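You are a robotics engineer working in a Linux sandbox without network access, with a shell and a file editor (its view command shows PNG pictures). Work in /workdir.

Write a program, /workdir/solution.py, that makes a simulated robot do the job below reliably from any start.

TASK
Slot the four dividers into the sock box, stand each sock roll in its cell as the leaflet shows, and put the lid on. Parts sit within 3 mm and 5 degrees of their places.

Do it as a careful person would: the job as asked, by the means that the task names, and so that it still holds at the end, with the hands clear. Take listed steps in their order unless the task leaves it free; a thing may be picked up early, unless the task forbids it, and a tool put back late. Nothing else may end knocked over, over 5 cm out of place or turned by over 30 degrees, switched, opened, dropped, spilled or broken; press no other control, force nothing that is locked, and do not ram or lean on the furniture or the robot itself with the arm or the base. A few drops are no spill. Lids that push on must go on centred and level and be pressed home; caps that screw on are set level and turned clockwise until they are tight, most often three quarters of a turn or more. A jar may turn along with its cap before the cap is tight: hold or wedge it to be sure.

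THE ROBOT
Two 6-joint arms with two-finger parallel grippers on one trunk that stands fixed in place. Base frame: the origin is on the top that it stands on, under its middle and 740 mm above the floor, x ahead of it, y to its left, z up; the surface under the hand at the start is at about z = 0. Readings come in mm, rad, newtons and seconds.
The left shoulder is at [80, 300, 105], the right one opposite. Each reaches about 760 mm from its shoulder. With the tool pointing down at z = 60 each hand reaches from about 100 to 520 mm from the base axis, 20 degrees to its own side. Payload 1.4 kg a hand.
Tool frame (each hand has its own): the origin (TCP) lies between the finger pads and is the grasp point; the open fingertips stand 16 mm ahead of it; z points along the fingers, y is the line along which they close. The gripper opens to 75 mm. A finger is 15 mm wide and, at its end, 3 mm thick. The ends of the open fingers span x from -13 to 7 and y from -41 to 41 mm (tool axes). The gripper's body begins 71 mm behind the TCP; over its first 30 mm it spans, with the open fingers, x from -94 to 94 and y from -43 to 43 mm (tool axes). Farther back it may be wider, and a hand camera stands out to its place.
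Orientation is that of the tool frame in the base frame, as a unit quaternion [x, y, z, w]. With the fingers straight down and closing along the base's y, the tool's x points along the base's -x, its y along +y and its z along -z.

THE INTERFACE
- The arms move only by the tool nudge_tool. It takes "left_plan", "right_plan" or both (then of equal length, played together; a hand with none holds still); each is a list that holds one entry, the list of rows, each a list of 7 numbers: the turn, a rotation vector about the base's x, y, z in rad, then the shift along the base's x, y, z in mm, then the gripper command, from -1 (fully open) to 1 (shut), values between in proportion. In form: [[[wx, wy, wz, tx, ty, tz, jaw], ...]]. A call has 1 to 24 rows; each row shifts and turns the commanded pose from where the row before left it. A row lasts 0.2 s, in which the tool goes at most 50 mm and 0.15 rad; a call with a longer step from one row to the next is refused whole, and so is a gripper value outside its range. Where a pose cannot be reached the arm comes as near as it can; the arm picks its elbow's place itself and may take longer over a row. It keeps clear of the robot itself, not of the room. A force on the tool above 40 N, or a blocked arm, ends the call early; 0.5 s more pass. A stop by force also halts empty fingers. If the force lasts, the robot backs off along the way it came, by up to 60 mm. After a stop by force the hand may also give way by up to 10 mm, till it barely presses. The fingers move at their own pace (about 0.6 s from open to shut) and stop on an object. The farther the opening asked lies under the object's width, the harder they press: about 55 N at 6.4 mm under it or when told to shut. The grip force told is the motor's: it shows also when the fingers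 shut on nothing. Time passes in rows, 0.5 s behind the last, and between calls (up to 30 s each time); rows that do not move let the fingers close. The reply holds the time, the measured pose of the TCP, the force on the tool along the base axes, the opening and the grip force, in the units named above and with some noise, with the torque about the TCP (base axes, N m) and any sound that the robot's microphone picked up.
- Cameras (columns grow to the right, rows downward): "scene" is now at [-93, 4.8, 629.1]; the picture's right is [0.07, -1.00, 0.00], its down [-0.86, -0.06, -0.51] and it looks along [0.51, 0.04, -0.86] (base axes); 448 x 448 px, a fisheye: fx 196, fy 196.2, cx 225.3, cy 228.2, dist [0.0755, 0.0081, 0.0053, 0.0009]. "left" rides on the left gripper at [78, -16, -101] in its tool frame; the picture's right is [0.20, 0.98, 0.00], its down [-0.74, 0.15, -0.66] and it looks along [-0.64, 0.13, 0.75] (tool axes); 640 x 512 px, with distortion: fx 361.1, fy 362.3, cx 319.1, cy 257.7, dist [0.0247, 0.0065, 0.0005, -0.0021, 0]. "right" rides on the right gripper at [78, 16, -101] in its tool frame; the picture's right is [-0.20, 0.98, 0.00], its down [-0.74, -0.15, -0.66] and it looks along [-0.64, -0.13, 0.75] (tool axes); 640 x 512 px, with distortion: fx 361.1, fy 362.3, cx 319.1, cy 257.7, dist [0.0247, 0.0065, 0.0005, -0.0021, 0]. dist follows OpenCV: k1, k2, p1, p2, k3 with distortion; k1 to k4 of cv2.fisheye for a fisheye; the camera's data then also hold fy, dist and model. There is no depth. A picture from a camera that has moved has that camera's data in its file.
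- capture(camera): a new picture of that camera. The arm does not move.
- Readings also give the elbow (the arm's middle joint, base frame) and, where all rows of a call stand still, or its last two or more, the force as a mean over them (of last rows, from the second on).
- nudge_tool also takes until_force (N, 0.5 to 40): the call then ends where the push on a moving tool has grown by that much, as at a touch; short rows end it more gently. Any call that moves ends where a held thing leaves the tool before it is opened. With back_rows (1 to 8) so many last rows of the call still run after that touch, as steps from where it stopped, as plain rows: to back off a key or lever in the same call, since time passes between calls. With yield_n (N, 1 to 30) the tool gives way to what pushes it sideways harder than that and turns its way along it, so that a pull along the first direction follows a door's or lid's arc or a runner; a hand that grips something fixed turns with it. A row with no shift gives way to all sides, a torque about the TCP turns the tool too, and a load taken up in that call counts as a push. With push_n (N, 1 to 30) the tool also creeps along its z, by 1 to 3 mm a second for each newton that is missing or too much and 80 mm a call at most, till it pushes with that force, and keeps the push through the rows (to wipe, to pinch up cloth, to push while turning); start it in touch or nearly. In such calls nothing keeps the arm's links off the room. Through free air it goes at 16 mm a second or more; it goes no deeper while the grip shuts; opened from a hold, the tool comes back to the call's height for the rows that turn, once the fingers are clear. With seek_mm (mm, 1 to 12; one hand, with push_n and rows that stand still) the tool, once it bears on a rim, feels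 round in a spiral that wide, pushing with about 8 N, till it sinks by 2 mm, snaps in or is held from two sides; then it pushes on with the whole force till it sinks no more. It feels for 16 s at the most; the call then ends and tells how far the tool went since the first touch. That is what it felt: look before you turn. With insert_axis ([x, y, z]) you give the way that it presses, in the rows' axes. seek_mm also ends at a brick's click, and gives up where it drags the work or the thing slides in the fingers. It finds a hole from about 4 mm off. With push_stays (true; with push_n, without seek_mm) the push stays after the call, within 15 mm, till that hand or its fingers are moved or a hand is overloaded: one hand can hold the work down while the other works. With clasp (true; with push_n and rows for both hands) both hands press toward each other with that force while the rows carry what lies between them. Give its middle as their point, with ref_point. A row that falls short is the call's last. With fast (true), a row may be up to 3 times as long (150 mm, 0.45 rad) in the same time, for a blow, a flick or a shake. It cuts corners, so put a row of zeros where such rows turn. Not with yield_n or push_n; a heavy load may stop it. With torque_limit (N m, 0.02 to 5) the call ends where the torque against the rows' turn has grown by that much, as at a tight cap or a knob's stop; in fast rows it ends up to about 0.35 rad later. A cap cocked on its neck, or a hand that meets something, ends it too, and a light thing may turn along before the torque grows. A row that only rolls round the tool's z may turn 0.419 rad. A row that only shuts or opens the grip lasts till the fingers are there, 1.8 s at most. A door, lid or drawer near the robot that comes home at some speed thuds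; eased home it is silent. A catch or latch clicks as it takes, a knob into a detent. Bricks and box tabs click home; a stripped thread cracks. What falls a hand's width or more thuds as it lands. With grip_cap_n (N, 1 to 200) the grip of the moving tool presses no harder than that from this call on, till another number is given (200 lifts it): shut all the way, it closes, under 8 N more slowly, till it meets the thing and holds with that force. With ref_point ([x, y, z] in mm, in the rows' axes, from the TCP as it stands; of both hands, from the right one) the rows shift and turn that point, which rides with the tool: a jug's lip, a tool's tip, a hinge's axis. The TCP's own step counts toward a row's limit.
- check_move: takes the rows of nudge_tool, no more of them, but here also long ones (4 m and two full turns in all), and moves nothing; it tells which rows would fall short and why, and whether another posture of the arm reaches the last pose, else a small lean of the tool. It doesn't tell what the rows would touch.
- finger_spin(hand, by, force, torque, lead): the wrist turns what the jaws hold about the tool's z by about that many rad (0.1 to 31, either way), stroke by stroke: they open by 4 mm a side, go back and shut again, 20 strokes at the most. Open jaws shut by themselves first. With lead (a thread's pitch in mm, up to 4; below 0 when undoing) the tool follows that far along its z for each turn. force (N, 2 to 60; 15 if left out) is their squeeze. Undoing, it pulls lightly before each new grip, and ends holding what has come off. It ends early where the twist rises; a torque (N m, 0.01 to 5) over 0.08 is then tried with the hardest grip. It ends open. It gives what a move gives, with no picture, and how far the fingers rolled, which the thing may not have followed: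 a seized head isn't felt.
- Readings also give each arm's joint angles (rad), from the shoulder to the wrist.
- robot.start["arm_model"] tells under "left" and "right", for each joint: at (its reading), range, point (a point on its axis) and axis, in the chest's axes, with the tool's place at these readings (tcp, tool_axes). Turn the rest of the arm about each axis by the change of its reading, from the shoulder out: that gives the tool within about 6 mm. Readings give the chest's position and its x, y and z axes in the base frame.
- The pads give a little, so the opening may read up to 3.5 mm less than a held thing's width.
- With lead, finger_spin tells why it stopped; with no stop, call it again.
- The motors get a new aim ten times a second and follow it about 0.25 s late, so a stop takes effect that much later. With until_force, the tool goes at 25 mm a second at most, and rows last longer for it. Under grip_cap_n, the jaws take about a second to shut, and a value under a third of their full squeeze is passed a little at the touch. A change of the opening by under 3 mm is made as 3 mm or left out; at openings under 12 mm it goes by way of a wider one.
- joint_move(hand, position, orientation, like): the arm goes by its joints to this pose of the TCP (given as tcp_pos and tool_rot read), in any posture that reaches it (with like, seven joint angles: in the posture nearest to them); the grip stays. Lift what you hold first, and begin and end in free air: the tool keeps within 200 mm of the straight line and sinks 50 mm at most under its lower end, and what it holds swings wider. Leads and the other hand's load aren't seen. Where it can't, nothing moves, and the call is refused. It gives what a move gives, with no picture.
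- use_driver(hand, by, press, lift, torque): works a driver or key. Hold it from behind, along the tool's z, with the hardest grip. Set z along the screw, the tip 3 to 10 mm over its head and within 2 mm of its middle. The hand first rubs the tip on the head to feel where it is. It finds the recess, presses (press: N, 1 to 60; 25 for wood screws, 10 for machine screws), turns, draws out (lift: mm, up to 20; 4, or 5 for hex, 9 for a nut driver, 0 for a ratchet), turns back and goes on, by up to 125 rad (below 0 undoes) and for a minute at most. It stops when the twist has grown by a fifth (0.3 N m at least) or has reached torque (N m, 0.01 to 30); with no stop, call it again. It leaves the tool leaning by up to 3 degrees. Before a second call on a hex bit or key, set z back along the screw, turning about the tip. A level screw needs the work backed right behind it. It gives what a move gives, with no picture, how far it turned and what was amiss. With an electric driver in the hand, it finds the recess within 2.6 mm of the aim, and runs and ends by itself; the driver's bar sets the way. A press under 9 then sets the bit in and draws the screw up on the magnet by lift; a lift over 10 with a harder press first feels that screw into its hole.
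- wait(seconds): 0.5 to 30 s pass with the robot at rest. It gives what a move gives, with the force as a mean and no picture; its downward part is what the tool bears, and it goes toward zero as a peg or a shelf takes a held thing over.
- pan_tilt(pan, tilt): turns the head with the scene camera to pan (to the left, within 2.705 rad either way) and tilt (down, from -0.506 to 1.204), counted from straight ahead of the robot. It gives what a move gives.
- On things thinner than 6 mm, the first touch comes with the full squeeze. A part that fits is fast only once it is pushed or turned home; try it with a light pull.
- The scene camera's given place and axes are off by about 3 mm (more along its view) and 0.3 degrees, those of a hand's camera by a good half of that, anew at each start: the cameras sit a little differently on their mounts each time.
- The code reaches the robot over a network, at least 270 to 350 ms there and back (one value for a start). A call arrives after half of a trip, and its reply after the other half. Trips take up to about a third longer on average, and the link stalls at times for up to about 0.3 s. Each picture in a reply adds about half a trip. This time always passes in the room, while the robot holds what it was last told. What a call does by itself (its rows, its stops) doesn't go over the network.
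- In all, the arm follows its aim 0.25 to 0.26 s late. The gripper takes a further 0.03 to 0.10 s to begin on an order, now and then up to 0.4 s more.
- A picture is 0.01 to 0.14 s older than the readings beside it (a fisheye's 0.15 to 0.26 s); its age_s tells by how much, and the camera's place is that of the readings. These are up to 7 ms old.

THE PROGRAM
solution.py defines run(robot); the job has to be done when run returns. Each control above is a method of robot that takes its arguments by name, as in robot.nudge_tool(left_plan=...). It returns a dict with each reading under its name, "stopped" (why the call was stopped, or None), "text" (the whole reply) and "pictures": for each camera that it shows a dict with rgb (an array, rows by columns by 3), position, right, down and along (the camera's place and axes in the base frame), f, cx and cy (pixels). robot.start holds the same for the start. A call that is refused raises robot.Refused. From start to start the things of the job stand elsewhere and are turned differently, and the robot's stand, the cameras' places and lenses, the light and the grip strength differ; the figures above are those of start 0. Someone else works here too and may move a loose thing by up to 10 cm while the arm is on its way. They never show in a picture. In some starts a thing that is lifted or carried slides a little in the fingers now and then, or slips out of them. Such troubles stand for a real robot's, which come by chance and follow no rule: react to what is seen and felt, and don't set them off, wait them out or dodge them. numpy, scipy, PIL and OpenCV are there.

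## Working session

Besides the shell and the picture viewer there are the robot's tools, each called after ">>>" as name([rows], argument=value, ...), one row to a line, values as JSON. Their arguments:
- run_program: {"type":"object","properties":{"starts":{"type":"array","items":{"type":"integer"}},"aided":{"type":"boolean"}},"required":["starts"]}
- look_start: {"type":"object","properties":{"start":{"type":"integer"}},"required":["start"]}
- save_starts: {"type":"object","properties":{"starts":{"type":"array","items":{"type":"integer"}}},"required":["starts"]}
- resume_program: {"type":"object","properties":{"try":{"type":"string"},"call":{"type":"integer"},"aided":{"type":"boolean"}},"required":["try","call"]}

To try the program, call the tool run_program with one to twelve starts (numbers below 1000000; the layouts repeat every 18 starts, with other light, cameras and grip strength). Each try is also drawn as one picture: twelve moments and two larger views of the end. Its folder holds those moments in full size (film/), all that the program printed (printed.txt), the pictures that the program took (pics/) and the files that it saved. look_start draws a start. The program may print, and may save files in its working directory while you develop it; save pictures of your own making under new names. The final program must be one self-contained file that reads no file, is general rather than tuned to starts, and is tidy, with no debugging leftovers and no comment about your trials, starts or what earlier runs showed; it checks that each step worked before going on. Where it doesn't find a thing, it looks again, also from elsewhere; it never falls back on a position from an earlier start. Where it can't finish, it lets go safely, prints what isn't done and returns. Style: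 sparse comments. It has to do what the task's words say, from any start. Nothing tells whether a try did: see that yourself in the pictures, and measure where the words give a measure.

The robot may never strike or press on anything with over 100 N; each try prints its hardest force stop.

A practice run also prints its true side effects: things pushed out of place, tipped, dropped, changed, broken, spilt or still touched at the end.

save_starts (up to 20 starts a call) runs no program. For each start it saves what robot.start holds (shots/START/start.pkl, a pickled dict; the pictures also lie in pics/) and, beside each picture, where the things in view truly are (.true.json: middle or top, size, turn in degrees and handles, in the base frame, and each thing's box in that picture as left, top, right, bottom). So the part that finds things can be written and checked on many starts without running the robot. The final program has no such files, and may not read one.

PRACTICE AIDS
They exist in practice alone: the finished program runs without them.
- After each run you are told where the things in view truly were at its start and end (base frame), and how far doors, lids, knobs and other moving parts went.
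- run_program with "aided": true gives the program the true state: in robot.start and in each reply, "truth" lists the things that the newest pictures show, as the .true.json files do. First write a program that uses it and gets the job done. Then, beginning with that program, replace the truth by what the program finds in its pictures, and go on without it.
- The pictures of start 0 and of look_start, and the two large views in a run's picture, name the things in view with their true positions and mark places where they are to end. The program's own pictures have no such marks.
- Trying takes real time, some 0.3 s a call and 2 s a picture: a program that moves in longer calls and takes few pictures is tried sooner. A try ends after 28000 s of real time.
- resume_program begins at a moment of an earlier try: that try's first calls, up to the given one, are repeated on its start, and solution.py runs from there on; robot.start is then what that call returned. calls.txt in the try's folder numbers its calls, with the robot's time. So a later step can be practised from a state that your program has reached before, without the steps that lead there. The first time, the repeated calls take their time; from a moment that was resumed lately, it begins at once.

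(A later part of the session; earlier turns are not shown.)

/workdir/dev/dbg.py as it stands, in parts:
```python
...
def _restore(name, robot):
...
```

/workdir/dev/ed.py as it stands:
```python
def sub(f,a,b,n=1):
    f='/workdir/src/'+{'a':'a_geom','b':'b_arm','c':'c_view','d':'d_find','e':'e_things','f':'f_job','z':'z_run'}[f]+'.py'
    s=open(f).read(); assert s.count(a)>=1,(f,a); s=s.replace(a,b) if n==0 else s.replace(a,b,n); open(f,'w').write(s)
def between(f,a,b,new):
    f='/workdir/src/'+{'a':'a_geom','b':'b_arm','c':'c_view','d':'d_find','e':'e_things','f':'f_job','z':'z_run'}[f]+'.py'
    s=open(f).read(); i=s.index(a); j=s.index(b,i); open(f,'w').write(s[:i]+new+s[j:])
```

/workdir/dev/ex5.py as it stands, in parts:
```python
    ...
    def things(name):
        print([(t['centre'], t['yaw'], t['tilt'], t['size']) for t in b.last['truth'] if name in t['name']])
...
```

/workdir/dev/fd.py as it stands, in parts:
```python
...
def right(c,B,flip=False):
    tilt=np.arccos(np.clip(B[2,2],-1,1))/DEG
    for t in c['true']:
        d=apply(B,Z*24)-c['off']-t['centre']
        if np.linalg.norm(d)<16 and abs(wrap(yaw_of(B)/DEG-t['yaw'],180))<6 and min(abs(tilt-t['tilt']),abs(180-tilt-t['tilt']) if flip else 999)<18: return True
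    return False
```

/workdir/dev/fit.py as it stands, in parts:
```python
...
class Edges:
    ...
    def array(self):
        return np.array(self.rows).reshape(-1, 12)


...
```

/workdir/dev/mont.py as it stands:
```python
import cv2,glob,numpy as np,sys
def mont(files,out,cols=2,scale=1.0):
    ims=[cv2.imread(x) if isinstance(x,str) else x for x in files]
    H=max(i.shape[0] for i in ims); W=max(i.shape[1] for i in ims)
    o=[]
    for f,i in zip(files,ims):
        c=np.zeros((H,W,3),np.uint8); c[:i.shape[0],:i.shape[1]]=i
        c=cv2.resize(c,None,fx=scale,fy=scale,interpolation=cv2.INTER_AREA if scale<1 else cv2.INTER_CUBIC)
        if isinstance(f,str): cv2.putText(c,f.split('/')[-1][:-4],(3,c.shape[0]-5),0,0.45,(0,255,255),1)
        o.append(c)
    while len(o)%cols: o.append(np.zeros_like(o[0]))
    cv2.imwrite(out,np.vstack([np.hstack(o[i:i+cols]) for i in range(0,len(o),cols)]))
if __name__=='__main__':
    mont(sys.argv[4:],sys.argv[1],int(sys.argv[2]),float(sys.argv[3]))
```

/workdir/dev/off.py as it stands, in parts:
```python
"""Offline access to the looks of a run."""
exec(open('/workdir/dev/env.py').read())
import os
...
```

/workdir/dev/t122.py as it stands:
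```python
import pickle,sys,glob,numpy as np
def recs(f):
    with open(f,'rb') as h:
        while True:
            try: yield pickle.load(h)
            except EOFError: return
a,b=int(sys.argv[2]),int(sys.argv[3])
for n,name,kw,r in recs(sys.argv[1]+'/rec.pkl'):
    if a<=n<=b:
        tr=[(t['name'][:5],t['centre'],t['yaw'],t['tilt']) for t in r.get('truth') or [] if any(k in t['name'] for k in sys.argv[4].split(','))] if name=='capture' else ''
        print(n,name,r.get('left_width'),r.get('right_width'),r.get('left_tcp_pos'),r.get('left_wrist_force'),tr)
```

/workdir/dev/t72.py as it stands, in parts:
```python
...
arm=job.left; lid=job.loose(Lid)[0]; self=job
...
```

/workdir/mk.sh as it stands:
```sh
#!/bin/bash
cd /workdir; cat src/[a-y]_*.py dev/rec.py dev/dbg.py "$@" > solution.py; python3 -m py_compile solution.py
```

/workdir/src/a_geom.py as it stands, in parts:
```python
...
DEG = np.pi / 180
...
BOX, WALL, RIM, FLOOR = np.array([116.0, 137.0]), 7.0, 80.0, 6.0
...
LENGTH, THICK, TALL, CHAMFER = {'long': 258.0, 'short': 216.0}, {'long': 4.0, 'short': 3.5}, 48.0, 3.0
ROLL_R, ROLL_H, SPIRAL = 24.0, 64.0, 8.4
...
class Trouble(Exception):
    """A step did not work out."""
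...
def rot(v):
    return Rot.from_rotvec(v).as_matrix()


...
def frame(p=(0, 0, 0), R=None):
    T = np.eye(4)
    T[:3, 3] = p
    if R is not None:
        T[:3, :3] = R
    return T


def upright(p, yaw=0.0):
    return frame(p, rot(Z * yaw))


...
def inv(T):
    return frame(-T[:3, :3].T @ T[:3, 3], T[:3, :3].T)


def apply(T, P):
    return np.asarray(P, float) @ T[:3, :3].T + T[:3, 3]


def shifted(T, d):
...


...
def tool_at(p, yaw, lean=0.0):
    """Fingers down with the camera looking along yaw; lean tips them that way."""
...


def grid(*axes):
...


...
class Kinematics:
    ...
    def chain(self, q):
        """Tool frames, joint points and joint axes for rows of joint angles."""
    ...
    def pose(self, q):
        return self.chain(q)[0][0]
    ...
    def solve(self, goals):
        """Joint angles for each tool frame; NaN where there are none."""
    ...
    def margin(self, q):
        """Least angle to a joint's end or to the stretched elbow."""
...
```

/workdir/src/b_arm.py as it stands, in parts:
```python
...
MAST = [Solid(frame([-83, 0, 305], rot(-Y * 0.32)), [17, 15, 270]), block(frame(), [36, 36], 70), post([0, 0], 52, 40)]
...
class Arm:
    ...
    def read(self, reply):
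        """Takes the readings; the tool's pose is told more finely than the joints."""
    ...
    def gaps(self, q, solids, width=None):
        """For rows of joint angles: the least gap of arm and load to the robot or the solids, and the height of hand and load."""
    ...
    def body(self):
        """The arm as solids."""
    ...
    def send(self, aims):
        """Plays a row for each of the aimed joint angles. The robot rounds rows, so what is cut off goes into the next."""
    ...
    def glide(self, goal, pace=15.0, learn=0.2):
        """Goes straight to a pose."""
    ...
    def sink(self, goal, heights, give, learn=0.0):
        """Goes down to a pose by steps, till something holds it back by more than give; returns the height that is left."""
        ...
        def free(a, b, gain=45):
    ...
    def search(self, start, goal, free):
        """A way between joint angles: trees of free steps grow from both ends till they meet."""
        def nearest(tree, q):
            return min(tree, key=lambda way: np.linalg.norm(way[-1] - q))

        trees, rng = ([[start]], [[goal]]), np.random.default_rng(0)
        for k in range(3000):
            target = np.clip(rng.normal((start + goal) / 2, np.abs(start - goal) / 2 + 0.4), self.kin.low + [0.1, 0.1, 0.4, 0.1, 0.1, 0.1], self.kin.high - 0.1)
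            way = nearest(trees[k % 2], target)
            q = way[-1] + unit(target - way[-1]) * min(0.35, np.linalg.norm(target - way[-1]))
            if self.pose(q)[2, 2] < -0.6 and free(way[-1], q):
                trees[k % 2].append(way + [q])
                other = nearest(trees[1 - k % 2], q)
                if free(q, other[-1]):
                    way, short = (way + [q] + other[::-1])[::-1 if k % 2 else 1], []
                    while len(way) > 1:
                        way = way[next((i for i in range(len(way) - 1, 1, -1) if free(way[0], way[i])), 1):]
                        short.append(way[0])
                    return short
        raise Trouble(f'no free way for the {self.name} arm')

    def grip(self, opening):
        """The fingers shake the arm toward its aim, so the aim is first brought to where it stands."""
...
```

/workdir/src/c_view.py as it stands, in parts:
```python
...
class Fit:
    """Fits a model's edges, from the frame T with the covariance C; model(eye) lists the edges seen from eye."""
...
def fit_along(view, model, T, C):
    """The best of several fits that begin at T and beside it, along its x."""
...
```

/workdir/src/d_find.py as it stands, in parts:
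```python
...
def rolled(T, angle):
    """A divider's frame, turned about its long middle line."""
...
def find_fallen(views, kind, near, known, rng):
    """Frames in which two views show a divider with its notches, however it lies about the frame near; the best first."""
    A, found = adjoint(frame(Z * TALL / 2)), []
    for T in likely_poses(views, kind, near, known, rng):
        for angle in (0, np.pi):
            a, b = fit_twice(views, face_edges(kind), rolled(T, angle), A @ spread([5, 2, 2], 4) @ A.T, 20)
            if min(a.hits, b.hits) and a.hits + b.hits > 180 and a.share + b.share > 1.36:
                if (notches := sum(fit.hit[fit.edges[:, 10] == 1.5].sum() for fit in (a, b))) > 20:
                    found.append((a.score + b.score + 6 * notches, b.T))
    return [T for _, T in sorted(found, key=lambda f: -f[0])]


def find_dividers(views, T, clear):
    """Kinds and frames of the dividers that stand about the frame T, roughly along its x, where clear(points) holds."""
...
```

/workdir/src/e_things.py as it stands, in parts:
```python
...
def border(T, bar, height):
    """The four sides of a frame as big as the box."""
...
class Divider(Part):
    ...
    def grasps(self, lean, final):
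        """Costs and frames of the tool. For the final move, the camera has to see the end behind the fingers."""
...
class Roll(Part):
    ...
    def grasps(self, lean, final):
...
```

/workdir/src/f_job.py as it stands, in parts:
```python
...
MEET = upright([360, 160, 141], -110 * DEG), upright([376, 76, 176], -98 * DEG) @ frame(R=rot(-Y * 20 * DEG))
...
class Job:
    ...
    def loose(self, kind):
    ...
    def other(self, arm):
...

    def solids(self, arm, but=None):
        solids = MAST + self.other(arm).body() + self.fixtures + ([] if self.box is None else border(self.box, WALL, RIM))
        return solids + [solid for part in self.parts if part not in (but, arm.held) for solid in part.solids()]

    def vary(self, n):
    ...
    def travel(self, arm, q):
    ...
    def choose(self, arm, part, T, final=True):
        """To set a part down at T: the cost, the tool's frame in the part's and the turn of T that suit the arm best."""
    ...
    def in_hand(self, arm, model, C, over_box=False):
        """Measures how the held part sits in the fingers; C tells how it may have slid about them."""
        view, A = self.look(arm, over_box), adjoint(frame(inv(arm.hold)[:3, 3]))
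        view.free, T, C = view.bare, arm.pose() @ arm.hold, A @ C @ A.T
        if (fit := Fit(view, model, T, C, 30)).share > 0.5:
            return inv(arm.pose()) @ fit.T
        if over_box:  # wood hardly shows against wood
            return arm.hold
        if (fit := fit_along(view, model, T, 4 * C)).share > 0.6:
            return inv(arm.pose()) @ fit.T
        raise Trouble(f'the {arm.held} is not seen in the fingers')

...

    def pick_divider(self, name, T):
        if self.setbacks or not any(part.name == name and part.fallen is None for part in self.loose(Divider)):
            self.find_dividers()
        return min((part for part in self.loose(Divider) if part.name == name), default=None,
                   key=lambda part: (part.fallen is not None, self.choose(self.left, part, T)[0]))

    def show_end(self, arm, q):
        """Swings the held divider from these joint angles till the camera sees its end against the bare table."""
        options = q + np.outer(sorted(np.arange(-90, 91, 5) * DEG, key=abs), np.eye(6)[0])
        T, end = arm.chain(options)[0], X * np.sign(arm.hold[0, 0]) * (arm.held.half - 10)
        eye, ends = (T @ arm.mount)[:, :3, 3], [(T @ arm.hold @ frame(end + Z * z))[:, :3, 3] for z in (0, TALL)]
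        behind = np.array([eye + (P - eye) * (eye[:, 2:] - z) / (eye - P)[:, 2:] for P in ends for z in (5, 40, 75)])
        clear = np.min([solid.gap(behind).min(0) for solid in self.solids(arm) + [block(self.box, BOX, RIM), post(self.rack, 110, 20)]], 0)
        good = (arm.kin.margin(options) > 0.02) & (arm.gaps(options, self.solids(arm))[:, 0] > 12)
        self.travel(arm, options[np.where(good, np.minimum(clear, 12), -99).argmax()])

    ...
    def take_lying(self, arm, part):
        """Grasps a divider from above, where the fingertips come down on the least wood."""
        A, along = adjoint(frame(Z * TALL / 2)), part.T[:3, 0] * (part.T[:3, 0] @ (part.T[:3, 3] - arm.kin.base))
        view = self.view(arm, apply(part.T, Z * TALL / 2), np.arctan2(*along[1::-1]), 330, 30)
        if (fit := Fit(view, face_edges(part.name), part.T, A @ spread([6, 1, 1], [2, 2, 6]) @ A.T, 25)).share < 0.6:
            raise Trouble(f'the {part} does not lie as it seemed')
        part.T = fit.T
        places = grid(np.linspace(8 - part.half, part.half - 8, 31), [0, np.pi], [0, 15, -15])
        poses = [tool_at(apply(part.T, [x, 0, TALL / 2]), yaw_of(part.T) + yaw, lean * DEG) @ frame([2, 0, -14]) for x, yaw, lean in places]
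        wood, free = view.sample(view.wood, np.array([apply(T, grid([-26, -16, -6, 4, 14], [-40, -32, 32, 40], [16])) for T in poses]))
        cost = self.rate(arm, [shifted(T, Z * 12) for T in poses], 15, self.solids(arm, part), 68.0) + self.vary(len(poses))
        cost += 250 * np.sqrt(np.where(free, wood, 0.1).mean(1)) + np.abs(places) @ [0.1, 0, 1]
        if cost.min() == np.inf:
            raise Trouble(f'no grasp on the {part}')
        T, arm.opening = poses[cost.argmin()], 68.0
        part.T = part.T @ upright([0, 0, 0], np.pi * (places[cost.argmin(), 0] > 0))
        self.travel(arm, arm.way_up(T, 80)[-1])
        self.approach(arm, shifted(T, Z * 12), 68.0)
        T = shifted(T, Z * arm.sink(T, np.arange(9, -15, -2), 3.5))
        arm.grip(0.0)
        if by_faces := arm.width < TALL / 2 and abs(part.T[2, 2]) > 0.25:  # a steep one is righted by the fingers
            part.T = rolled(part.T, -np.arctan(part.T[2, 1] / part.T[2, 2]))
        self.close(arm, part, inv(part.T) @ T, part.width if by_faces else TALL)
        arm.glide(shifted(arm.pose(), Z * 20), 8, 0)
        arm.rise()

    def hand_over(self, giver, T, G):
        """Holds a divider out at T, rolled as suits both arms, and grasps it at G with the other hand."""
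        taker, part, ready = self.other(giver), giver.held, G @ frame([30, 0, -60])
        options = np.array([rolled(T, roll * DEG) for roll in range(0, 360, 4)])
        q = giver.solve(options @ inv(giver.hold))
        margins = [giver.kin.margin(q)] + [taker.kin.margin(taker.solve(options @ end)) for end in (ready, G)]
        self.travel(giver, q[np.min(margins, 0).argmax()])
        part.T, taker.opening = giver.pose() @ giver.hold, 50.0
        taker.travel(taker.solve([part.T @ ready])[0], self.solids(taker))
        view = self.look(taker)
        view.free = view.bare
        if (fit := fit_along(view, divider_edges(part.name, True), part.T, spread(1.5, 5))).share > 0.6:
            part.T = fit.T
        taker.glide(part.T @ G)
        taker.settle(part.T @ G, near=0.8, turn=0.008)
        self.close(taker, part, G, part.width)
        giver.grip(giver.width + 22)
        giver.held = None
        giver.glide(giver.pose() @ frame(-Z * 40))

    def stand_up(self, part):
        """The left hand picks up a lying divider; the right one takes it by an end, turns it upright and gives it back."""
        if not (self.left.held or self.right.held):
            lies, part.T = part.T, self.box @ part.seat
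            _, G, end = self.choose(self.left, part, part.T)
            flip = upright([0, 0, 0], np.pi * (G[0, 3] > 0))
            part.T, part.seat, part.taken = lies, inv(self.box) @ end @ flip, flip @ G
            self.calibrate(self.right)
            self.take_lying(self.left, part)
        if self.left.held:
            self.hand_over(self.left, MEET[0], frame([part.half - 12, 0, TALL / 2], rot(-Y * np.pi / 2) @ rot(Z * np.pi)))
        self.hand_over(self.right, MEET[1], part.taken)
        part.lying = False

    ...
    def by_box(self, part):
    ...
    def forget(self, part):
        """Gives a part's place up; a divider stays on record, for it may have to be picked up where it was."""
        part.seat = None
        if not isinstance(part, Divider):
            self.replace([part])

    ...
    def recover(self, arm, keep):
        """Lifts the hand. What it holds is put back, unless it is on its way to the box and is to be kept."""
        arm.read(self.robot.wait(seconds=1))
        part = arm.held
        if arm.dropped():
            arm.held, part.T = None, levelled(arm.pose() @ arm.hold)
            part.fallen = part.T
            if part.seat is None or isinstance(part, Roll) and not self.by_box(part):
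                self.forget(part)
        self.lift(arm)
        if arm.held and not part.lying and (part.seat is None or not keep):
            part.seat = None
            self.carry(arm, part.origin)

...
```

```bash
cd /workdir && cat > /tmp/e1.py <<'E'
import sys; sys.path.insert(0,'/workdir/dev')
from ed import *
sub('f','''    def solids(self, arm, but=None):
        solids = MAST + self.other(arm).body() + self.fixtures + ([] if self.box is None else border(self.box, WALL, RIM))
        return solids + [solid for part in self.parts if part not in (but, arm.held) for solid in part.solids()]
''','''    def things(self, *but):
        solids = MAST + self.fixtures + ([] if self.box is None else border(self.box, WALL, RIM))
        return solids + [solid for part in self.parts if part not in but for solid in part.solids()]

    def solids(self, arm, but=None):
        return self.other(arm).body() + self.things(but, arm.held)
''')
between('f','''        if (fit := Fit(view, model, T, C, 30)).share > 0.5:''','''        raise Trouble(f'the {arm.held} is not seen in the fingers')''','''        if (fit := Fit(view, model, T, C, 30)).share < 0.9 and not over_box:
            fit = max(fit, fit_along(view, model, T, 4 * C), key=lambda fit: fit.score)
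        if fit.share > 0.53:
            return inv(arm.pose()) @ fit.T
        if over_box:  # wood hardly shows against wood
            return arm.hold
''')
between('f','''    def pick_divider(self, name, T):''','''    def show_end(''','''    def pick_divider(self, name, T):
        if self.setbacks % 2 or not any(part.name == name for part in self.loose(Divider)):
            self.find_dividers()
        return min((part for part in self.loose(Divider) if part.name == name), default=None,
                   key=lambda part: -1 if part.fallen is not None else self.choose(self.left, part, T)[0])

''')
between('f','''    def hand_over(self, giver, T, G):''','''        taker.glide(part.T @ G)''','''    def hand_over(self, giver, T, G):
        """Holds a divider out at T, rolled and raised as suits both arms, and grasps it at G with the other hand."""
        def leeway(arm, tool):
            q = arm.solve(options @ tool)
            return np.minimum(arm.kin.margin(q), (arm.gaps(q, self.things(part), 50.0) - [0, ROLL_H]).min(1) / 120)

        taker, part, ready = self.other(giver), giver.held, G @ frame([30, 0, -60])
        options = np.array([shifted(rolled(T, roll * DEG), Z * z) for roll in range(0, 360, 4) for z in range(-20, 61, 20)])
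        least = np.min([leeway(giver, inv(giver.hold)), leeway(taker, ready), leeway(taker, G)], 0)
        if least.max() < 0.02:
            raise Trouble(f'the {part} cannot be handed over')
        self.travel(giver, giver.solve([options[least.argmax()] @ inv(giver.hold)])[0])
        part.T, taker.opening = giver.pose() @ giver.hold, 50.0
        taker.travel(taker.solve([part.T @ ready])[0], self.solids(taker))
''')
sub('f','frame([part.half - 12, 0, TALL / 2]','frame([part.half - 22, 0, TALL / 2]')
sub('f','''        T = shifted(T, Z * arm.sink(T, np.arange(9, -15, -2), 3.5))
        arm.grip(0.0)
''','''        T, arm.opening = shifted(T, Z * arm.sink(T, np.arange(9, -15, -2), 3)), 0.0
        arm.send([arm.aim] * 6)  # the fingertips stay pressed down while they close
''')
between('f','''        """Gives a part's place up;''','''        if not isinstance(part, Divider):''','''        """Gives a part's place up; a divider stays on record, for it may lie where it was."""
        part.seat, part.fallen = None, part.T if part.fallen is None else part.fallen
''')
sub('f','''            if part.seat is None or isinstance(part, Roll) and not self.by_box(part):''','''            if part.seat is None or not isinstance(part, Lid) and not self.by_box(part):''')
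sub('d','''            if min(a.hits, b.hits) and a.hits + b.hits > 180 and a.share + b.share > 1.36:''','''            if min(a.hits, b.hits) and a.hits + b.hits > 180 and a.share + b.share > 1.36 and b.T[2, 2] > -0.8:''')
sub('b','''            if self.pose(q)[2, 2] < -0.6 and free(way[-1], q):''','''            if self.pose(q)[2, 2] < steep and free(way[-1], q):''')
sub('b','''        for k in range(3000):
            target''','''        steep = max(-0.6, *self.chain(np.array([start, goal]))[0][:, 2, 2] + 0.2)
        for k in range(3000):
            target''')
E
python3 /tmp/e1.py && sed -n '/def margin/,/^$/p' src/a_geom.py && cat > dev/t127.py <<'E'
exec(open('/workdir/dev/off.py').read())
for d,n in (('051_start160',108),('051_start163',163),('051_start162',323)):
    job,S=_restore('runs/%s/dbg/%03d.pkl'%(d,n),None)
    part=[p for p in job.parts if p.lying][0]
    def best(giver,T,G):
        taker,ready=job.other(giver),G@frame([30,0,-60])
        grid_=[(roll,z) for roll in range(0,360,4) for z in range(-20,61,20)]
        options=np.array([shifted(rolled(T,roll*DEG),Z*z) for roll,z in grid_])
        def leeway(arm,tool):
            q=arm.solve(options@tool)
            return np.minimum(arm.kin.margin(q),(arm.gaps(q,job.things(part),50.0)-[0,ROLL_H]).min(1)/120)
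        L=np.array([leeway(giver,inv(giver.hold)),leeway(taker,ready),leeway(taker,G)])
        k=L.min(0).argmax(); return '%5.2f %-10s'%(L[:,k].min(),grid_[k])
    G1=frame([part.half-22,0,TALL/2],rot(-Y*np.pi/2)@rot(Z*np.pi))
    print(d,part)
    for tilt in (0,45,70,90,110,-45,-70,-90,-110):
      for yaw in (0,np.pi):
        row=[]
        for x,lean in ((0,0),(-80,0),(-30,15),(-30,-15)):
            P=rolled(frame(),tilt*DEG)
            T=tool_at(apply(P,[x,0,24]),yaw,lean*DEG)@frame([2,0,-14])
            job.left.held,job.left.hold=part,inv(T)@P
            row.append(best(job.left,MEET[0],G1))
        print(tilt,round(yaw),*row)
    job.left.held=None; job.right.held,job.right.hold=part,inv(G1)
    for lean in (0,10,20,30):
        print('back',lean,[best(job.right,MEET[1],G) for c,G in part.grasps(lean*DEG,True)[:4]])
    job.right.held=None
E
python3 dev/t127.py
```

```text
    def margin(self, q):
        """Least angle to a joint's end or to the stretched elbow."""
        m = np.minimum(q - self.low - [0, 0, 0.3, 0, 0, 0], self.high - q).min(-1)
        return np.where(np.isnan(m), -9.0, m)
051_start160 long divider
0 0  0.38 (40, 60)    0.38 (40, 60)    0.38 (40, 60)    0.38 (40, 60)  
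0 3  0.38 (40, 60)    0.38 (40, 60)    0.38 (40, 60)    0.38 (40, 60)  
45 0  0.35 (76, 60)    0.35 (76, 60)    0.35 (76, 60)    0.35 (76, 60)  
45 3  0.35 (76, 60)    0.35 (76, 60)    0.35 (76, 60)    0.35 (76, 60)  
70 0  0.32 (100, 60)   0.32 (100, 60)   0.32 (100, 60)   0.32 (100, 60) 
70 3  0.32 (100, 60)   0.32 (100, 60)   0.32 (100, 60)   0.32 (100, 60) 
90 0  0.19 (104, 0)    0.19 (104, 0)    0.19 (104, 0)    0.19 (104, 0)  
90 3  0.19 (104, 0)    0.19 (104, 0)    0.19 (104, 0)    0.19 (104, 0)  
110 0  0.04 (116, 0)    0.04 (116, 0)    0.04 (116, 0)    0.04 (116, 0)  
110 3  0.04 (116, 0)    0.04 (116, 0)    0.04 (116, 0)    0.04 (116, 0)  
-45 0  0.35 (36, 60)    0.34 (36, 60)    0.34 (36, 60)    0.35 (40, 60)  
-45 3  0.34 (36, 60)    0.35 (36, 60)    0.34 (36, 60)    0.35 (36, 60)  
-70 0  0.40 (332, 60)   0.40 (332, 60)   0.40 (332, 60)   0.40 (332, 60) 
-70 3  0.40 (332, 60)   0.40 (332, 60)   0.40 (332, 60)   0.40 (332, 60) 
-90 0  0.40 (332, 60)   0.40 (332, 60)   0.40 (332, 60)   0.40 (332, 60) 
-90 3  0.40 (332, 60)   0.40 (332, 60)   0.40 (332, 60)   0.40 (332, 60) 
-110 0  0.40 (328, 60)   0.40 (328, 60)   0.40 (324, 60)   0.40 (332, 60) 
-110 3  0.40 (324, 60)   0.40 (328, 60)   0.40 (324, 60)   0.40 (328, 60) 
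back 0 [' 0.50 (32, 0)   ', ' 0.50 (32, 0)   ', ' 0.50 (32, 0)   ', ' 0.50 (32, 0)   ']
back 10 [' 0.50 (32, 20)  ', ' 0.50 (32, 0)   ', ' 0.50 (32, 0)   ', ' 0.50 (32, 0)   ']
back 20 [' 0.50 (28, 0)   ', ' 0.50 (32, 20)  ', ' 0.50 (32, 20)  ', ' 0.50 (32, 0)   ']
back 30 [' 0.50 (32, 20)  ', ' 0.50 (40, 60)  ', ' 0.50 (44, 60)  ', ' 0.50 (44, 60)  ']
051_start163 long divider
0 0  0.39 (48, 60)    0.39 (48, 60)    0.39 (48, 60)    0.39 (48, 60)  
0 3  0.39 (48, 60)    0.39 (48, 60)    0.39 (48, 60)    0.39 (48, 60)  
45 0  0.37 (76, 60)    0.37 (76, 60)    0.37 (76, 60)    0.37 (76, 60)  
45 3  0.37 (76, 60)    0.37 (76, 60)    0.37 (76, 60)    0.37 (76, 60)  
70 0  0.35 (100, 60)   0.35 (100, 60)   0.35 (100, 60)   0.35 (100, 60) 
70 3  0.35 (100, 60)   0.35 (100, 60)   0.35 (100, 60)   0.35 (100, 60) 
90 0  0.23 (108, 20)   0.23 (108, 20)   0.23 (108, 20)   0.23 (108, 20) 
90 3  0.23 (108, 20)   0.23 (108, 20)   0.23 (108, 20)   0.23 (108, 20) 
110 0  0.03 (120, 20)   0.03 (120, 40)   0.03 (120, 20)   0.03 (120, 20) 
110 3  0.03 (116, 20)   0.03 (120, 20)   0.03 (120, 20)   0.03 (120, 20) 
-45 0  0.31 (36, 60)    0.31 (36, 60)    0.31 (36, 60)    0.34 (40, 60)  
-45 3  0.31 (36, 60)    0.31 (36, 60)    0.31 (36, 60)    0.34 (40, 60)  
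-70 0  0.38 (320, 60)   0.40 (320, 60)   0.37 (320, 60)   0.35 (324, 60) 
-70 3  0.40 (320, 60)   0.38 (320, 60)   0.37 (320, 60)   0.36 (320, 60) 
-90 0  0.43 (316, 60)   0.43 (316, 60)   0.43 (316, 60)   0.43 (316, 60) 
-90 3  0.43 (316, 60)   0.43 (316, 60)   0.43 (316, 60)   0.43 (316, 60) 
-110 0  0.43 (316, 60)   0.43 (316, 60)   0.43 (316, 60)   0.43 (316, 60) 
-110 3  0.43 (316, 60)   0.43 (316, 60)   0.43 (316, 60)   0.43 (316, 60) 
back 0 [' 0.49 (36, 20)  ', ' 0.49 (36, 20)  ', ' 0.49 (36, 20)  ', ' 0.49 (36, 20)  ']
back 10 [' 0.49 (32, 20)  ', ' 0.49 (32, 20)  ', ' 0.49 (32, 20)  ', ' 0.49 (32, 20)  ']
back 20 [' 0.49 (32, 20)  ', ' 0.49 (32, 20)  ', ' 0.49 (32, 20)  ', ' 0.49 (36, 40)  ']
back 30 [' 0.49 (36, 60)  ', ' 0.49 (44, 60)  ', ' 0.49 (48, 60)  ', ' 0.49 (48, 60)  ']
051_start162 short divider
0 0  0.47 (52, 60)    0.47 (52, 60)    0.47 (52, 60)    0.47 (52, 60)  
0 3  0.47 (52, 60)    0.47 (52, 60)    0.45 (76, 60)    0.47 (52, 60)  
45 0  0.45 (80, 60)    0.45 (80, 60)    0.45 (80, 60)    0.45 (80, 60)  
45 3  0.45 (80, 60)    0.45 (80, 60)    0.45 (80, 60)    0.45 (80, 60)  
70 0  0.35 (92, 20)    0.35 (92, 20)    0.35 (92, 20)    0.35 (92, 20)  
70 3  0.35 (92, 20)    0.35 (92, 20)    0.35 (92, 20)    0.34 (92, 20)  
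90 0  0.18 (100, 0)    0.19 (100, 0)    0.17 (100, 0)    0.17 (100, 0)  
90 3  0.19 (100, 0)    0.18 (100, 0)    0.17 (100, 0)    0.17 (100, 0)  
110 0  0.01 (112, -20)  0.01 (112, -20)  0.01 (112, -20)  0.01 (112, -20)
110 3  0.01 (112, -20)  0.01 (112, -20)  0.01 (112, -20)  0.01 (112, -20)
-45 0  0.35 (36, 60)    0.35 (36, 60)    0.35 (36, 60)    0.38 (40, 60)  
-45 3  0.35 (36, 60)    0.35 (40, 60)    0.35 (36, 60)    0.38 (40, 60)  
-70 0  0.48 (324, 60)   0.48 (324, 60)   0.47 (324, 60)   0.47 (328, 60) 
-70 3  0.48 (324, 60)   0.48 (324, 60)   0.45 (324, 60)   0.47 (328, 60) 
-90 0  0.48 (304, 60)   0.48 (324, 60)   0.48 (324, 60)   0.48 (308, 60) 
-90 3  0.48 (324, 60)   0.48 (308, 60)   0.45 (304, 60)   0.48 (308, 60) 
-110 0  0.48 (284, 60)   0.48 (324, 60)   0.48 (324, 60)   0.48 (288, 60) 
-110 3  0.48 (320, 60)   0.48 (288, 60)   0.45 (284, 60)   0.48 (288, 60) 
back 0 [' 0.48 (32, 0)   ', ' 0.48 (32, 0)   ', ' 0.48 (32, 0)   ', ' 0.48 (32, 0)   ']
back 10 [' 0.48 (28, 0)   ', ' 0.48 (28, 0)   ', ' 0.48 (28, 0)   ', ' 0.48 (28, 0)   ']
back 20 [' 0.48 (28, 20)  ', ' 0.48 (28, 0)   ', ' 0.48 (28, 0)   ', ' 0.48 (28, 0)   ']
back 30 [' 0.48 (28, 20)  ', ' 0.48 (28, 0)   ', ' 0.48 (32, 40)  ', ' 0.48 (36, 60)  ']
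```

```bash
cd /workdir && sed -n '/^241 left/,/TROUBLE 278/p' runs/051_start163/log.txt | cut -c1-150; python3 dev/t122.py runs/051_start163 240 280 long,box | grep capt;  python3 dev/mont.py /tmp/m.png 3 0.66 runs/051_start163/dbg/{241,243,251,276,278}.jpg
```

```text
241 left  slot:1462                      box ok hits 127 share 0.81 strain  2.1 moved [ 0.9 -0.7  1.1] tcp [314.2 231.9 136.8] w 3.4 rolls 4
     fit slot:1462: hits 52 share 0.95 strain 5.8 d [-0.4 -0.8 -0.  -1.9  0.3  5.4] sd [0.2 0.2 0.1 0.3 0.3 1.6]
243 left  slot:1465                      box ok hits 168 share 0.79 strain  1.4 moved [ 0.3  0.9 -0.1] tcp [275.8 150.9 128.1] w 3.4 rolls 4
     fit slot:1465: hits 42 share 0.78 strain 0.3 d [-0.1  0.1  0.1 -0.1 -0.  -0. ] sd [0.2 0.2 0.2 0.3 0.5 1.8]
     glide 244 slot:1470 z 124.1 left [ 0.2  0.1 -0.3  1.5  0.3 -1. ] F [ 4.9 -2.4  2.8]
     glide 245 slot:1470 z 119.1 left [-0.1  0.1 -0.1  0.3  0.2 -0.3] F [ 1.4 -1.8 -0.6]
     glide 246 slot:1470 z 114.1 left [ 0.1 -0.   0.3  0.9 -1.7  0.1] F [-1.1  0.6  1.9]
     glide 247 slot:1470 z 109.1 left [ 0.1  0.2 -0.4  0.8  0.2  0.1] F [ 4.5 -2.6  1.7]
     sink slot:1470 left 75.2 F [ 4.5 -2.6  1.7]
     glide 248 slot:1472 z 104.1 left [ 0.1  0.   0.1 -0.  -0.4  0.7] F [-0.3  0.4  2.5]
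     glide 249 slot:1473 z 104.1 left [ 0.   0.2 -0.1  0.1 -0.6  1.1] F [-4.1  1.7 -2.4]
     glide 250 slot:1476 z 101.1 left [-0.  -0.1 -0.2 -0.3  0.3  0.8] F [-0.2  0.7  2.1]
251 left  slot:1477                      box ok hits 158 share 0.89 strain  2.5 moved [-0.1 -0.3  0.3] tcp [292.4 152.9 102.2] w 3.4 rolls 4
     glide 252 slot:1478 z 98.1 left [ 0.1 -0.2 -0.2 -0.1 -0.1  1.3] F [0.1 0.1 2.8]
     glide 253 slot:1478 z 95.6 left [-0.1  0.  -0.  -0.3  0.8 -0.1] F [ 1.1 -1.1  1.8]
     glide 254 slot:1478 z 93.1 left [-0.1 -0.3  0.1 -0.8 -0.3 -0.5] F [-1.4  0.7  0.6]
     glide 255 slot:1478 z 91.1 left [-0.1  0.1  0.2  0.3 -0.1  0.4] F [-0.4 -1.1  1.8]
     sink slot:1478 left 2.5 F [-0.4 -1.1  1.8]
     glide 256 slot:1479 z 89.1 left [ 0.1 -0.   0.1 -1.  -0.1 -0.3] F [ 3.6 -3.4  2. ]
     glide 257 slot:1479 z 87.1 left [ 0.1  0.1 -0.1 -0.1  0.5 -1.3] F [ 2.8 -1.4  2.1]
     glide 258 slot:1479 z 85.1 left [ 0.1  0.1 -0.  -0.3  0.3  0.8] F [-0.3 -0.5  0. ]
     glide 259 slot:1479 z 82.1 left [ 0.3  0.3 -0.1  0.8 -0.6 -0.3] F [ 0.1 -0.2  2.7]
     glide 260 slot:1479 z 78.1 left [ 0.3  0.  -0.   0.5 -0.7  0.7] F [ 1.5 -0.3  2.2]
     glide 261 slot:1479 z 73.3 left [ 0.2  0.3  0.1  0.4 -0.6  0.4] F [-1.9  0.4  0.7]
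     sink slot:1479 left -15.3 F [-1.9  0.4  0.7]
     glide 262 slot:1479 z 68.1 left [ 0.2  0.   0.1 -0.1 -0.8  0.3] F [-1.5  0.3  1.8]
     glide 263 slot:1479 z 63.1 left [ 0.1  0.3 -0.   0.5 -0.5  0.5] F [-0.1 -0.7  3.9]
     glide 264 slot:1479 z 58.1 left [ 0.4  0.1  0.1  0.  -0.7  4.6] F [ 0.3 -0.6 14.4]
     glide 265 slot:1479 z 55.3 left [ 0.5  0.4 -0.   0.6  0.   6.5] F [-1.9  0.2 23.4]
     sink slot:1479 left 21.7 F [-1.9  0.2 23.4]
     glide 266 slot:1459/lift:1357 z 67.3 left [ 0.1  0.1 -0.1  0.3  0.2  0.7] F [-4.1  2.4 -1.7]
     glide 267 slot:1459/lift:1357 z 72.3 left [-0.1 -0.  -0.  -0.2 -0.2 -0.6] F [-3.9  2.3 -2. ]
     glide 268 slot:1459/lift:1357 z 77.3 left [-0.1 -0.   0.1 -0.3  0.1  0.6] F [ 0.8  0.  -3.6]
     glide 269 slot:1459/lift:1357 z 82.3 left [-0.2 -0.   0.1 -0.6 -0.4  0.2] F [-2.6  0.2 -2.8]
     glide 270 slot:1459/lift:1357 z 87.3 left [ 0.2 -0.1 -0.  -0.1  0.   0.6] F [ 0.   0.2 -2.6]
     glide 271 slot:1459/lift:1357 z 92.3 left [-0.  -0.1 -0.  -0.4  0.1 -0. ] F [-0.3 -0.3 -3.9]
     glide 272 slot:1459/lift:1357 z 97.3 left [-0.  -0.1 -0.1  0.4 -0.4  0.5] F [-0.5  0.9 -3.9]
     glide 273 slot:1459/lift:1358 z 104.1 left [ 0.6 -0.2 -5.1  0.  -4.8 -0.6] F [ 4.3 -1.   1.1]
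     glide 274 slot:1459/lift:1359 z 118.6 left [-0.3  0.3  0.2  0.6  1.3  0.9] F [-4.7  2.8 -3.5]
276 left  slot:1462                      box -- hits  19 share 0.12 strain  0.8 moved [ 0.1  0.1 -0.3] tcp [314.8 230.5 135.9] w 2.9 rolls 4
     fit slot:1462: hits 41 share 0.67 strain 11.1 d [ 0.5 -1.6  0.  -2.7 -2.4 -2.2] sd [0.2 0.4 0.2 0.4 0.4 2.6]
278 left  slot:1465                      box -- hits  21 share 0.10 strain  1.1 moved [ 0.   0.  -0.1] tcp [277.1 149.3 134.3] w 2.9 rolls 4
TROUBLE 278 Trouble('the box is not where it was') attempt:1769/assemble:1738/slot:1465/in_hand:1368/look:1192
241 capture None None None None [('long ', [349.0, 172.0, 132.0], -55.0, 2), ('long ', [362.0, 80.0, 30.0], 90.0, 0), ('sock ', [487.0, 429.0, 18.0], -92.0, 0), ('sock ', [325.0, 80.0, 40.0], -90.0, 0)]
243 capture None None None None [('long ', [288.0, 81.0, 121.0], -75.0, 1), ('long ', [362.0, 80.0, 30.0], 90.0, 0), ('sock ', [487.0, 429.0, 18.0], -92.0, 0), ('sock ', [325.0, 80.0, 40.0], -90.0, 0)]
251 capture None None None None [('long ', [287.0, 81.0, 95.0], -90.0, 1), ('long ', [362.0, 80.0, 30.0], 90.0, 0), ('sock ', [487.0, 429.0, 18.0], -92.0, 0), ('sock ', [325.0, 80.0, 40.0], -90.0, 0)]
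276 capture None None None None [('long ', [349.0, 169.0, 104.0], -55.0, 1), ('long ', [357.0, 87.0, 30.0], 98.0, 0), ('sock ', [487.0, 429.0, 18.0], -92.0, 0), ('sock ', [320.0, 82.0, 40.0], -82.0, 0)]
278 capture None None None None [('long ', [293.0, 82.0, 97.0], -75.0, 3), ('long ', [357.0, 87.0, 30.0], 98.0, 0), ('sock ', [487.0, 429.0, 18.0], -92.0, 0), ('sock ', [320.0, 82.0, 40.0], -82.0, 0)]
```

View /tmp/m.png

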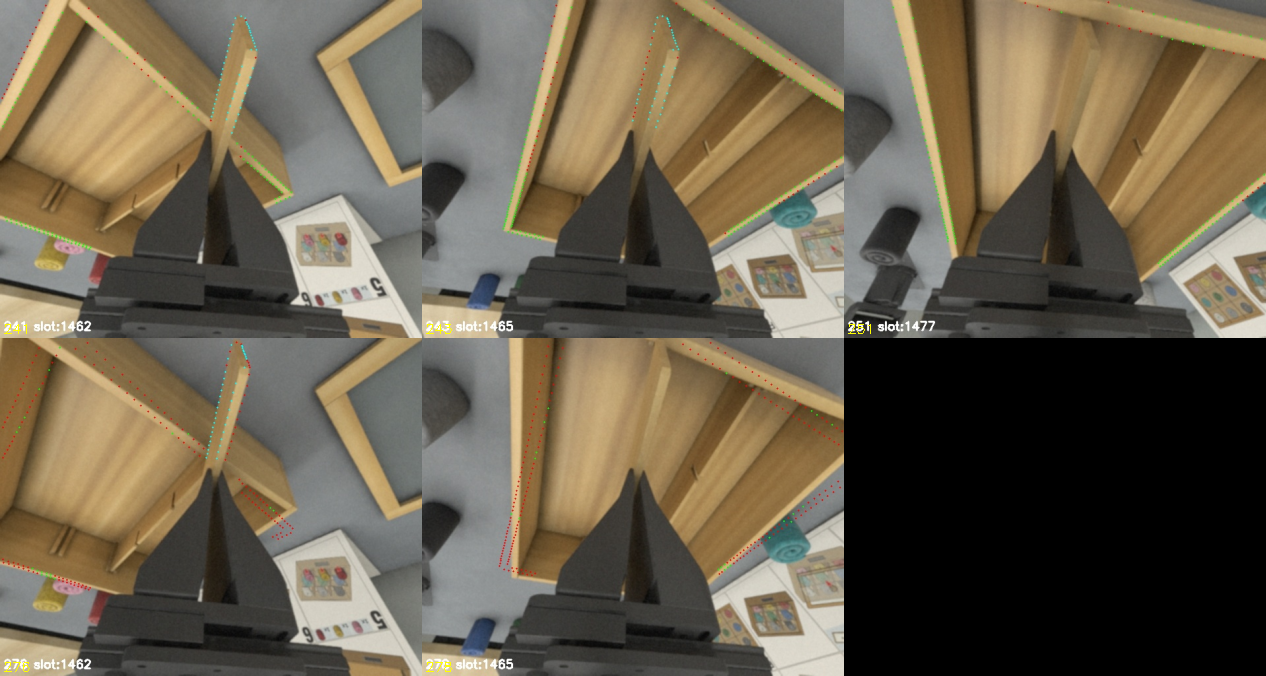

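```bash
cd /workdir && cat > /tmp/e1.py <<'E'
import sys; sys.path.insert(0,'/workdir/dev')
from ed import *
sub('f','''        options = np.array([shifted(rolled(T, roll * DEG), Z * z) for roll in range(0, 360, 4) for z in range(-20, 61, 20)])
''','''        options = np.array([rolled(T @ upright(Z * z, yaw * DEG), roll * DEG) for z, yaw, roll in grid([0, 25, 50], [0, -12, 12], range(0, 360, 5))])
''')
sub('f','rolled and raised as suits','turned and raised as suits')
E
python3 /tmp/e1.py && sed -i "s/grid_=.*/grid_=[tuple(int(v) for v in g) for g in grid([0,25,50],[0,-12,12],range(0,360,5))]/; s/options=np.array(.*/options=np.array([rolled(T@upright(Z*z,yaw*DEG),roll*DEG) for z,yaw,roll in grid_])/; s/for yaw in (0,np.pi):/for yaw in (0,):/" dev/t127.py && time python3 dev/t127.py
```

```text
051_start160 long divider
0 0  0.46 (50, 12, 60)  0.46 (50, 12, 60)  0.46 (50, 12, 60)  0.46 (50, 12, 60)
45 0  0.45 (50, 12, 80)  0.45 (50, 12, 80)  0.45 (50, 12, 80)  0.45 (50, 12, 85)
70 0  0.36 (25, 12, 95)  0.38 (25, 12, 95)  0.39 (25, 12, 95)  0.32 (25, 12, 100)
90 0  0.23 (0, 12, 105)  0.23 (0, 12, 105)  0.23 (0, 12, 105)  0.22 (25, -12, 105)
110 0  0.05 (0, 0, 115)  0.06 (0, 12, 115)  0.06 (0, 12, 115)  0.05 (0, -12, 115)
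-45 0  0.27 (50, -12, 340)  0.27 (50, 0, 340)  0.27 (50, 0, 340)  0.30 (50, 0, 40)
-70 0  0.41 (50, 12, 325)  0.41 (50, 12, 325)  0.44 (50, 12, 320)  0.37 (50, 0, 325)
-90 0  0.50 (50, 12, 315)  0.50 (50, 12, 315)  0.50 (50, 12, 315)  0.50 (50, 12, 315)
-110 0  0.50 (50, 12, 315)  0.50 (50, 12, 315)  0.50 (50, 12, 315)  0.50 (50, 12, 315)
back 0 [' 0.50 (50, -12, 65)', ' 0.50 (50, -12, 65)', ' 0.50 (50, -12, 65)', ' 0.50 (50, -12, 65)']
back 10 [' 0.50 (50, -12, 65)', ' 0.50 (50, -12, 65)', ' 0.50 (50, -12, 65)', ' 0.50 (50, -12, 65)']
back 20 [' 0.50 (50, -12, 65)', ' 0.50 (50, -12, 65)', ' 0.50 (50, -12, 65)', ' 0.50 (50, -12, 65)']
back 30 [' 0.50 (50, 0, 60)', ' 0.50 (50, 0, 60)', ' 0.50 (50, 0, 60)', ' 0.50 (50, 0, 60)']
051_start163 long divider
0 0  0.49 (50, 12, 65)  0.49 (50, 12, 65)  0.49 (50, 12, 65)  0.49 (50, 12, 65)
45 0  0.48 (50, 12, 80)  0.48 (50, 12, 80)  0.48 (50, 12, 80)  0.47 (50, 12, 85)
70 0  0.38 (25, 12, 100)  0.40 (25, 12, 95)  0.42 (25, 12, 95)  0.37 (25, 12, 100)
90 0  0.21 (25, 12, 110)  0.21 (25, 12, 110)  0.24 (25, 12, 105)  0.22 (25, -12, 105)
110 0  0.05 (0, 12, 115)  0.05 (0, 12, 115)  0.05 (0, 12, 115)  0.04 (25, -12, 115)
-45 0  0.26 (50, 12, 45)  0.27 (50, -12, 40)  0.26 (50, -12, 40)  0.30 (50, 12, 45)
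-70 0  0.38 (50, 12, 320)  0.39 (50, 12, 320)  0.39 (50, 12, 320)  0.34 (50, 12, 325)
-90 0  0.49 (50, 12, 310)  0.49 (50, 12, 305)  0.49 (50, 12, 305)  0.47 (50, 12, 310)
-110 0  0.49 (50, 12, 290)  0.49 (50, 12, 285)  0.49 (50, 12, 285)  0.49 (50, 12, 295)
back 0 [' 0.49 (50, -12, 40)', ' 0.49 (50, -12, 40)', ' 0.49 (50, -12, 40)', ' 0.49 (50, -12, 40)']
back 10 [' 0.49 (50, -12, 45)', ' 0.49 (50, -12, 50)', ' 0.49 (50, -12, 55)', ' 0.49 (50, -12, 55)']
back 20 [' 0.49 (50, -12, 60)', ' 0.49 (50, -12, 60)', ' 0.49 (50, -12, 65)', ' 0.49 (25, -12, 60)']
back 30 [' 0.49 (50, 0, 45)', ' 0.49 (50, 0, 55)', ' 0.49 (25, 0, 50)', ' 0.49 (0, 0, 50)']
051_start162 short divider
0 0  0.48 (50, 12, 60)  0.48 (50, 12, 60)  0.48 (50, 12, 60)  0.48 (50, 12, 60)
45 0  0.48 (50, 12, 80)  0.48 (50, 12, 80)  0.48 (50, 12, 80)  0.48 (50, 12, 85)
70 0  0.32 (0, 12, 90)  0.32 (0, 12, 90)  0.35 (25, 12, 90)  0.32 (25, -12, 90)
90 0  0.19 (0, -12, 100)  0.19 (0, 0, 100)  0.22 (0, 12, 100)  0.22 (0, -12, 100)
110 0 -0.03 (0, -12, 110) -0.02 (0, 12, 110)  0.01 (0, 12, 110)  0.03 (0, -12, 110)
-45 0  0.30 (50, 12, 40)  0.30 (50, -12, 40)  0.29 (50, -12, 40)  0.34 (50, 12, 45)
-70 0  0.43 (50, 0, 320)  0.44 (50, 0, 320)  0.47 (50, 12, 320)  0.41 (50, 0, 325)
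-90 0  0.48 (25, 12, 300)  0.48 (25, 12, 300)  0.48 (25, 12, 300)  0.48 (50, 12, 310)
-110 0  0.48 (50, 12, 285)  0.48 (50, 12, 285)  0.48 (50, 12, 285)  0.48 (50, 12, 290)
back 0 [' 0.48 (50, -12, 40)', ' 0.48 (50, -12, 40)', ' 0.48 (50, -12, 40)', ' 0.48 (50, -12, 40)']
back 10 [' 0.48 (50, -12, 40)', ' 0.48 (50, -12, 40)', ' 0.48 (50, -12, 40)', ' 0.48 (50, -12, 45)']
back 20 [' 0.48 (50, -12, 45)', ' 0.48 (50, -12, 50)', ' 0.48 (50, -12, 55)', ' 0.48 (50, -12, 55)']
back 30 [' 0.48 (50, 0, 35)', ' 0.48 (50, 0, 35)', ' 0.48 (50, 0, 40)', ' 0.48 (25, 0, 40)']
real	1m8.040s
user	1m6.506s
sys	0m0.970s
```

```bash
cd /workdir && cat > /tmp/e1.py <<'E'
import sys; sys.path.insert(0,'/workdir/dev')
from ed import *
sub('f','''        options = np.array([rolled(T @ upright(Z * z, yaw * DEG), roll * DEG) for z, yaw, roll in grid([0, 25, 50], [0, -12, 12], range(0, 360, 5))])
        least = np.min([leeway(giver, inv(giver.hold)), leeway(taker, ready), leeway(taker, G)], 0)
''','''        options = np.array([rolled(shifted(T, Z * z), roll * DEG) for roll in sorted(range(-180, 180, 4), key=abs) for z in (0, 25, 50)])
        least = np.min([leeway(giver, inv(giver.hold)), leeway(taker, ready), leeway(taker, G)], 0).clip(None, 0.33)
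''')
sub('f','turned and raised as suits','rolled and raised as suits')
E
python3 /tmp/e1.py && cat dev/fakeall.sh && ./mk.sh dev/r1.py && cat dev/opt.txt && python3 -m pyflakes solution.py 2>/dev/null | head
```

```text
#!/bin/bash
export OMP_NUM_THREADS=1 OPENBLAS_NUM_THREADS=1; cd /workdir
printf '%s\n' "$@" | xargs -P2 -I{} sh -c 'python3 dev/fake.py {} > /tmp/f{}.txt 2>&1'
for k in "$@"; do echo "$k: $(grep -c 'release.*in box' /tmp/f$k.txt) in box, $(grep -c 'on table' /tmp/f$k.txt) on table; $(grep -v FAKE /tmp/f$k.txt | grep . | tail -2 | tr '\n' ' ' | cut -c1-160)"; grep TROUBLE /tmp/fake$k/log.txt | head -4 | cut -c1-200; done
dict(steps=[0,1,2,3], drops=[0,2], rows=(8,36))
```

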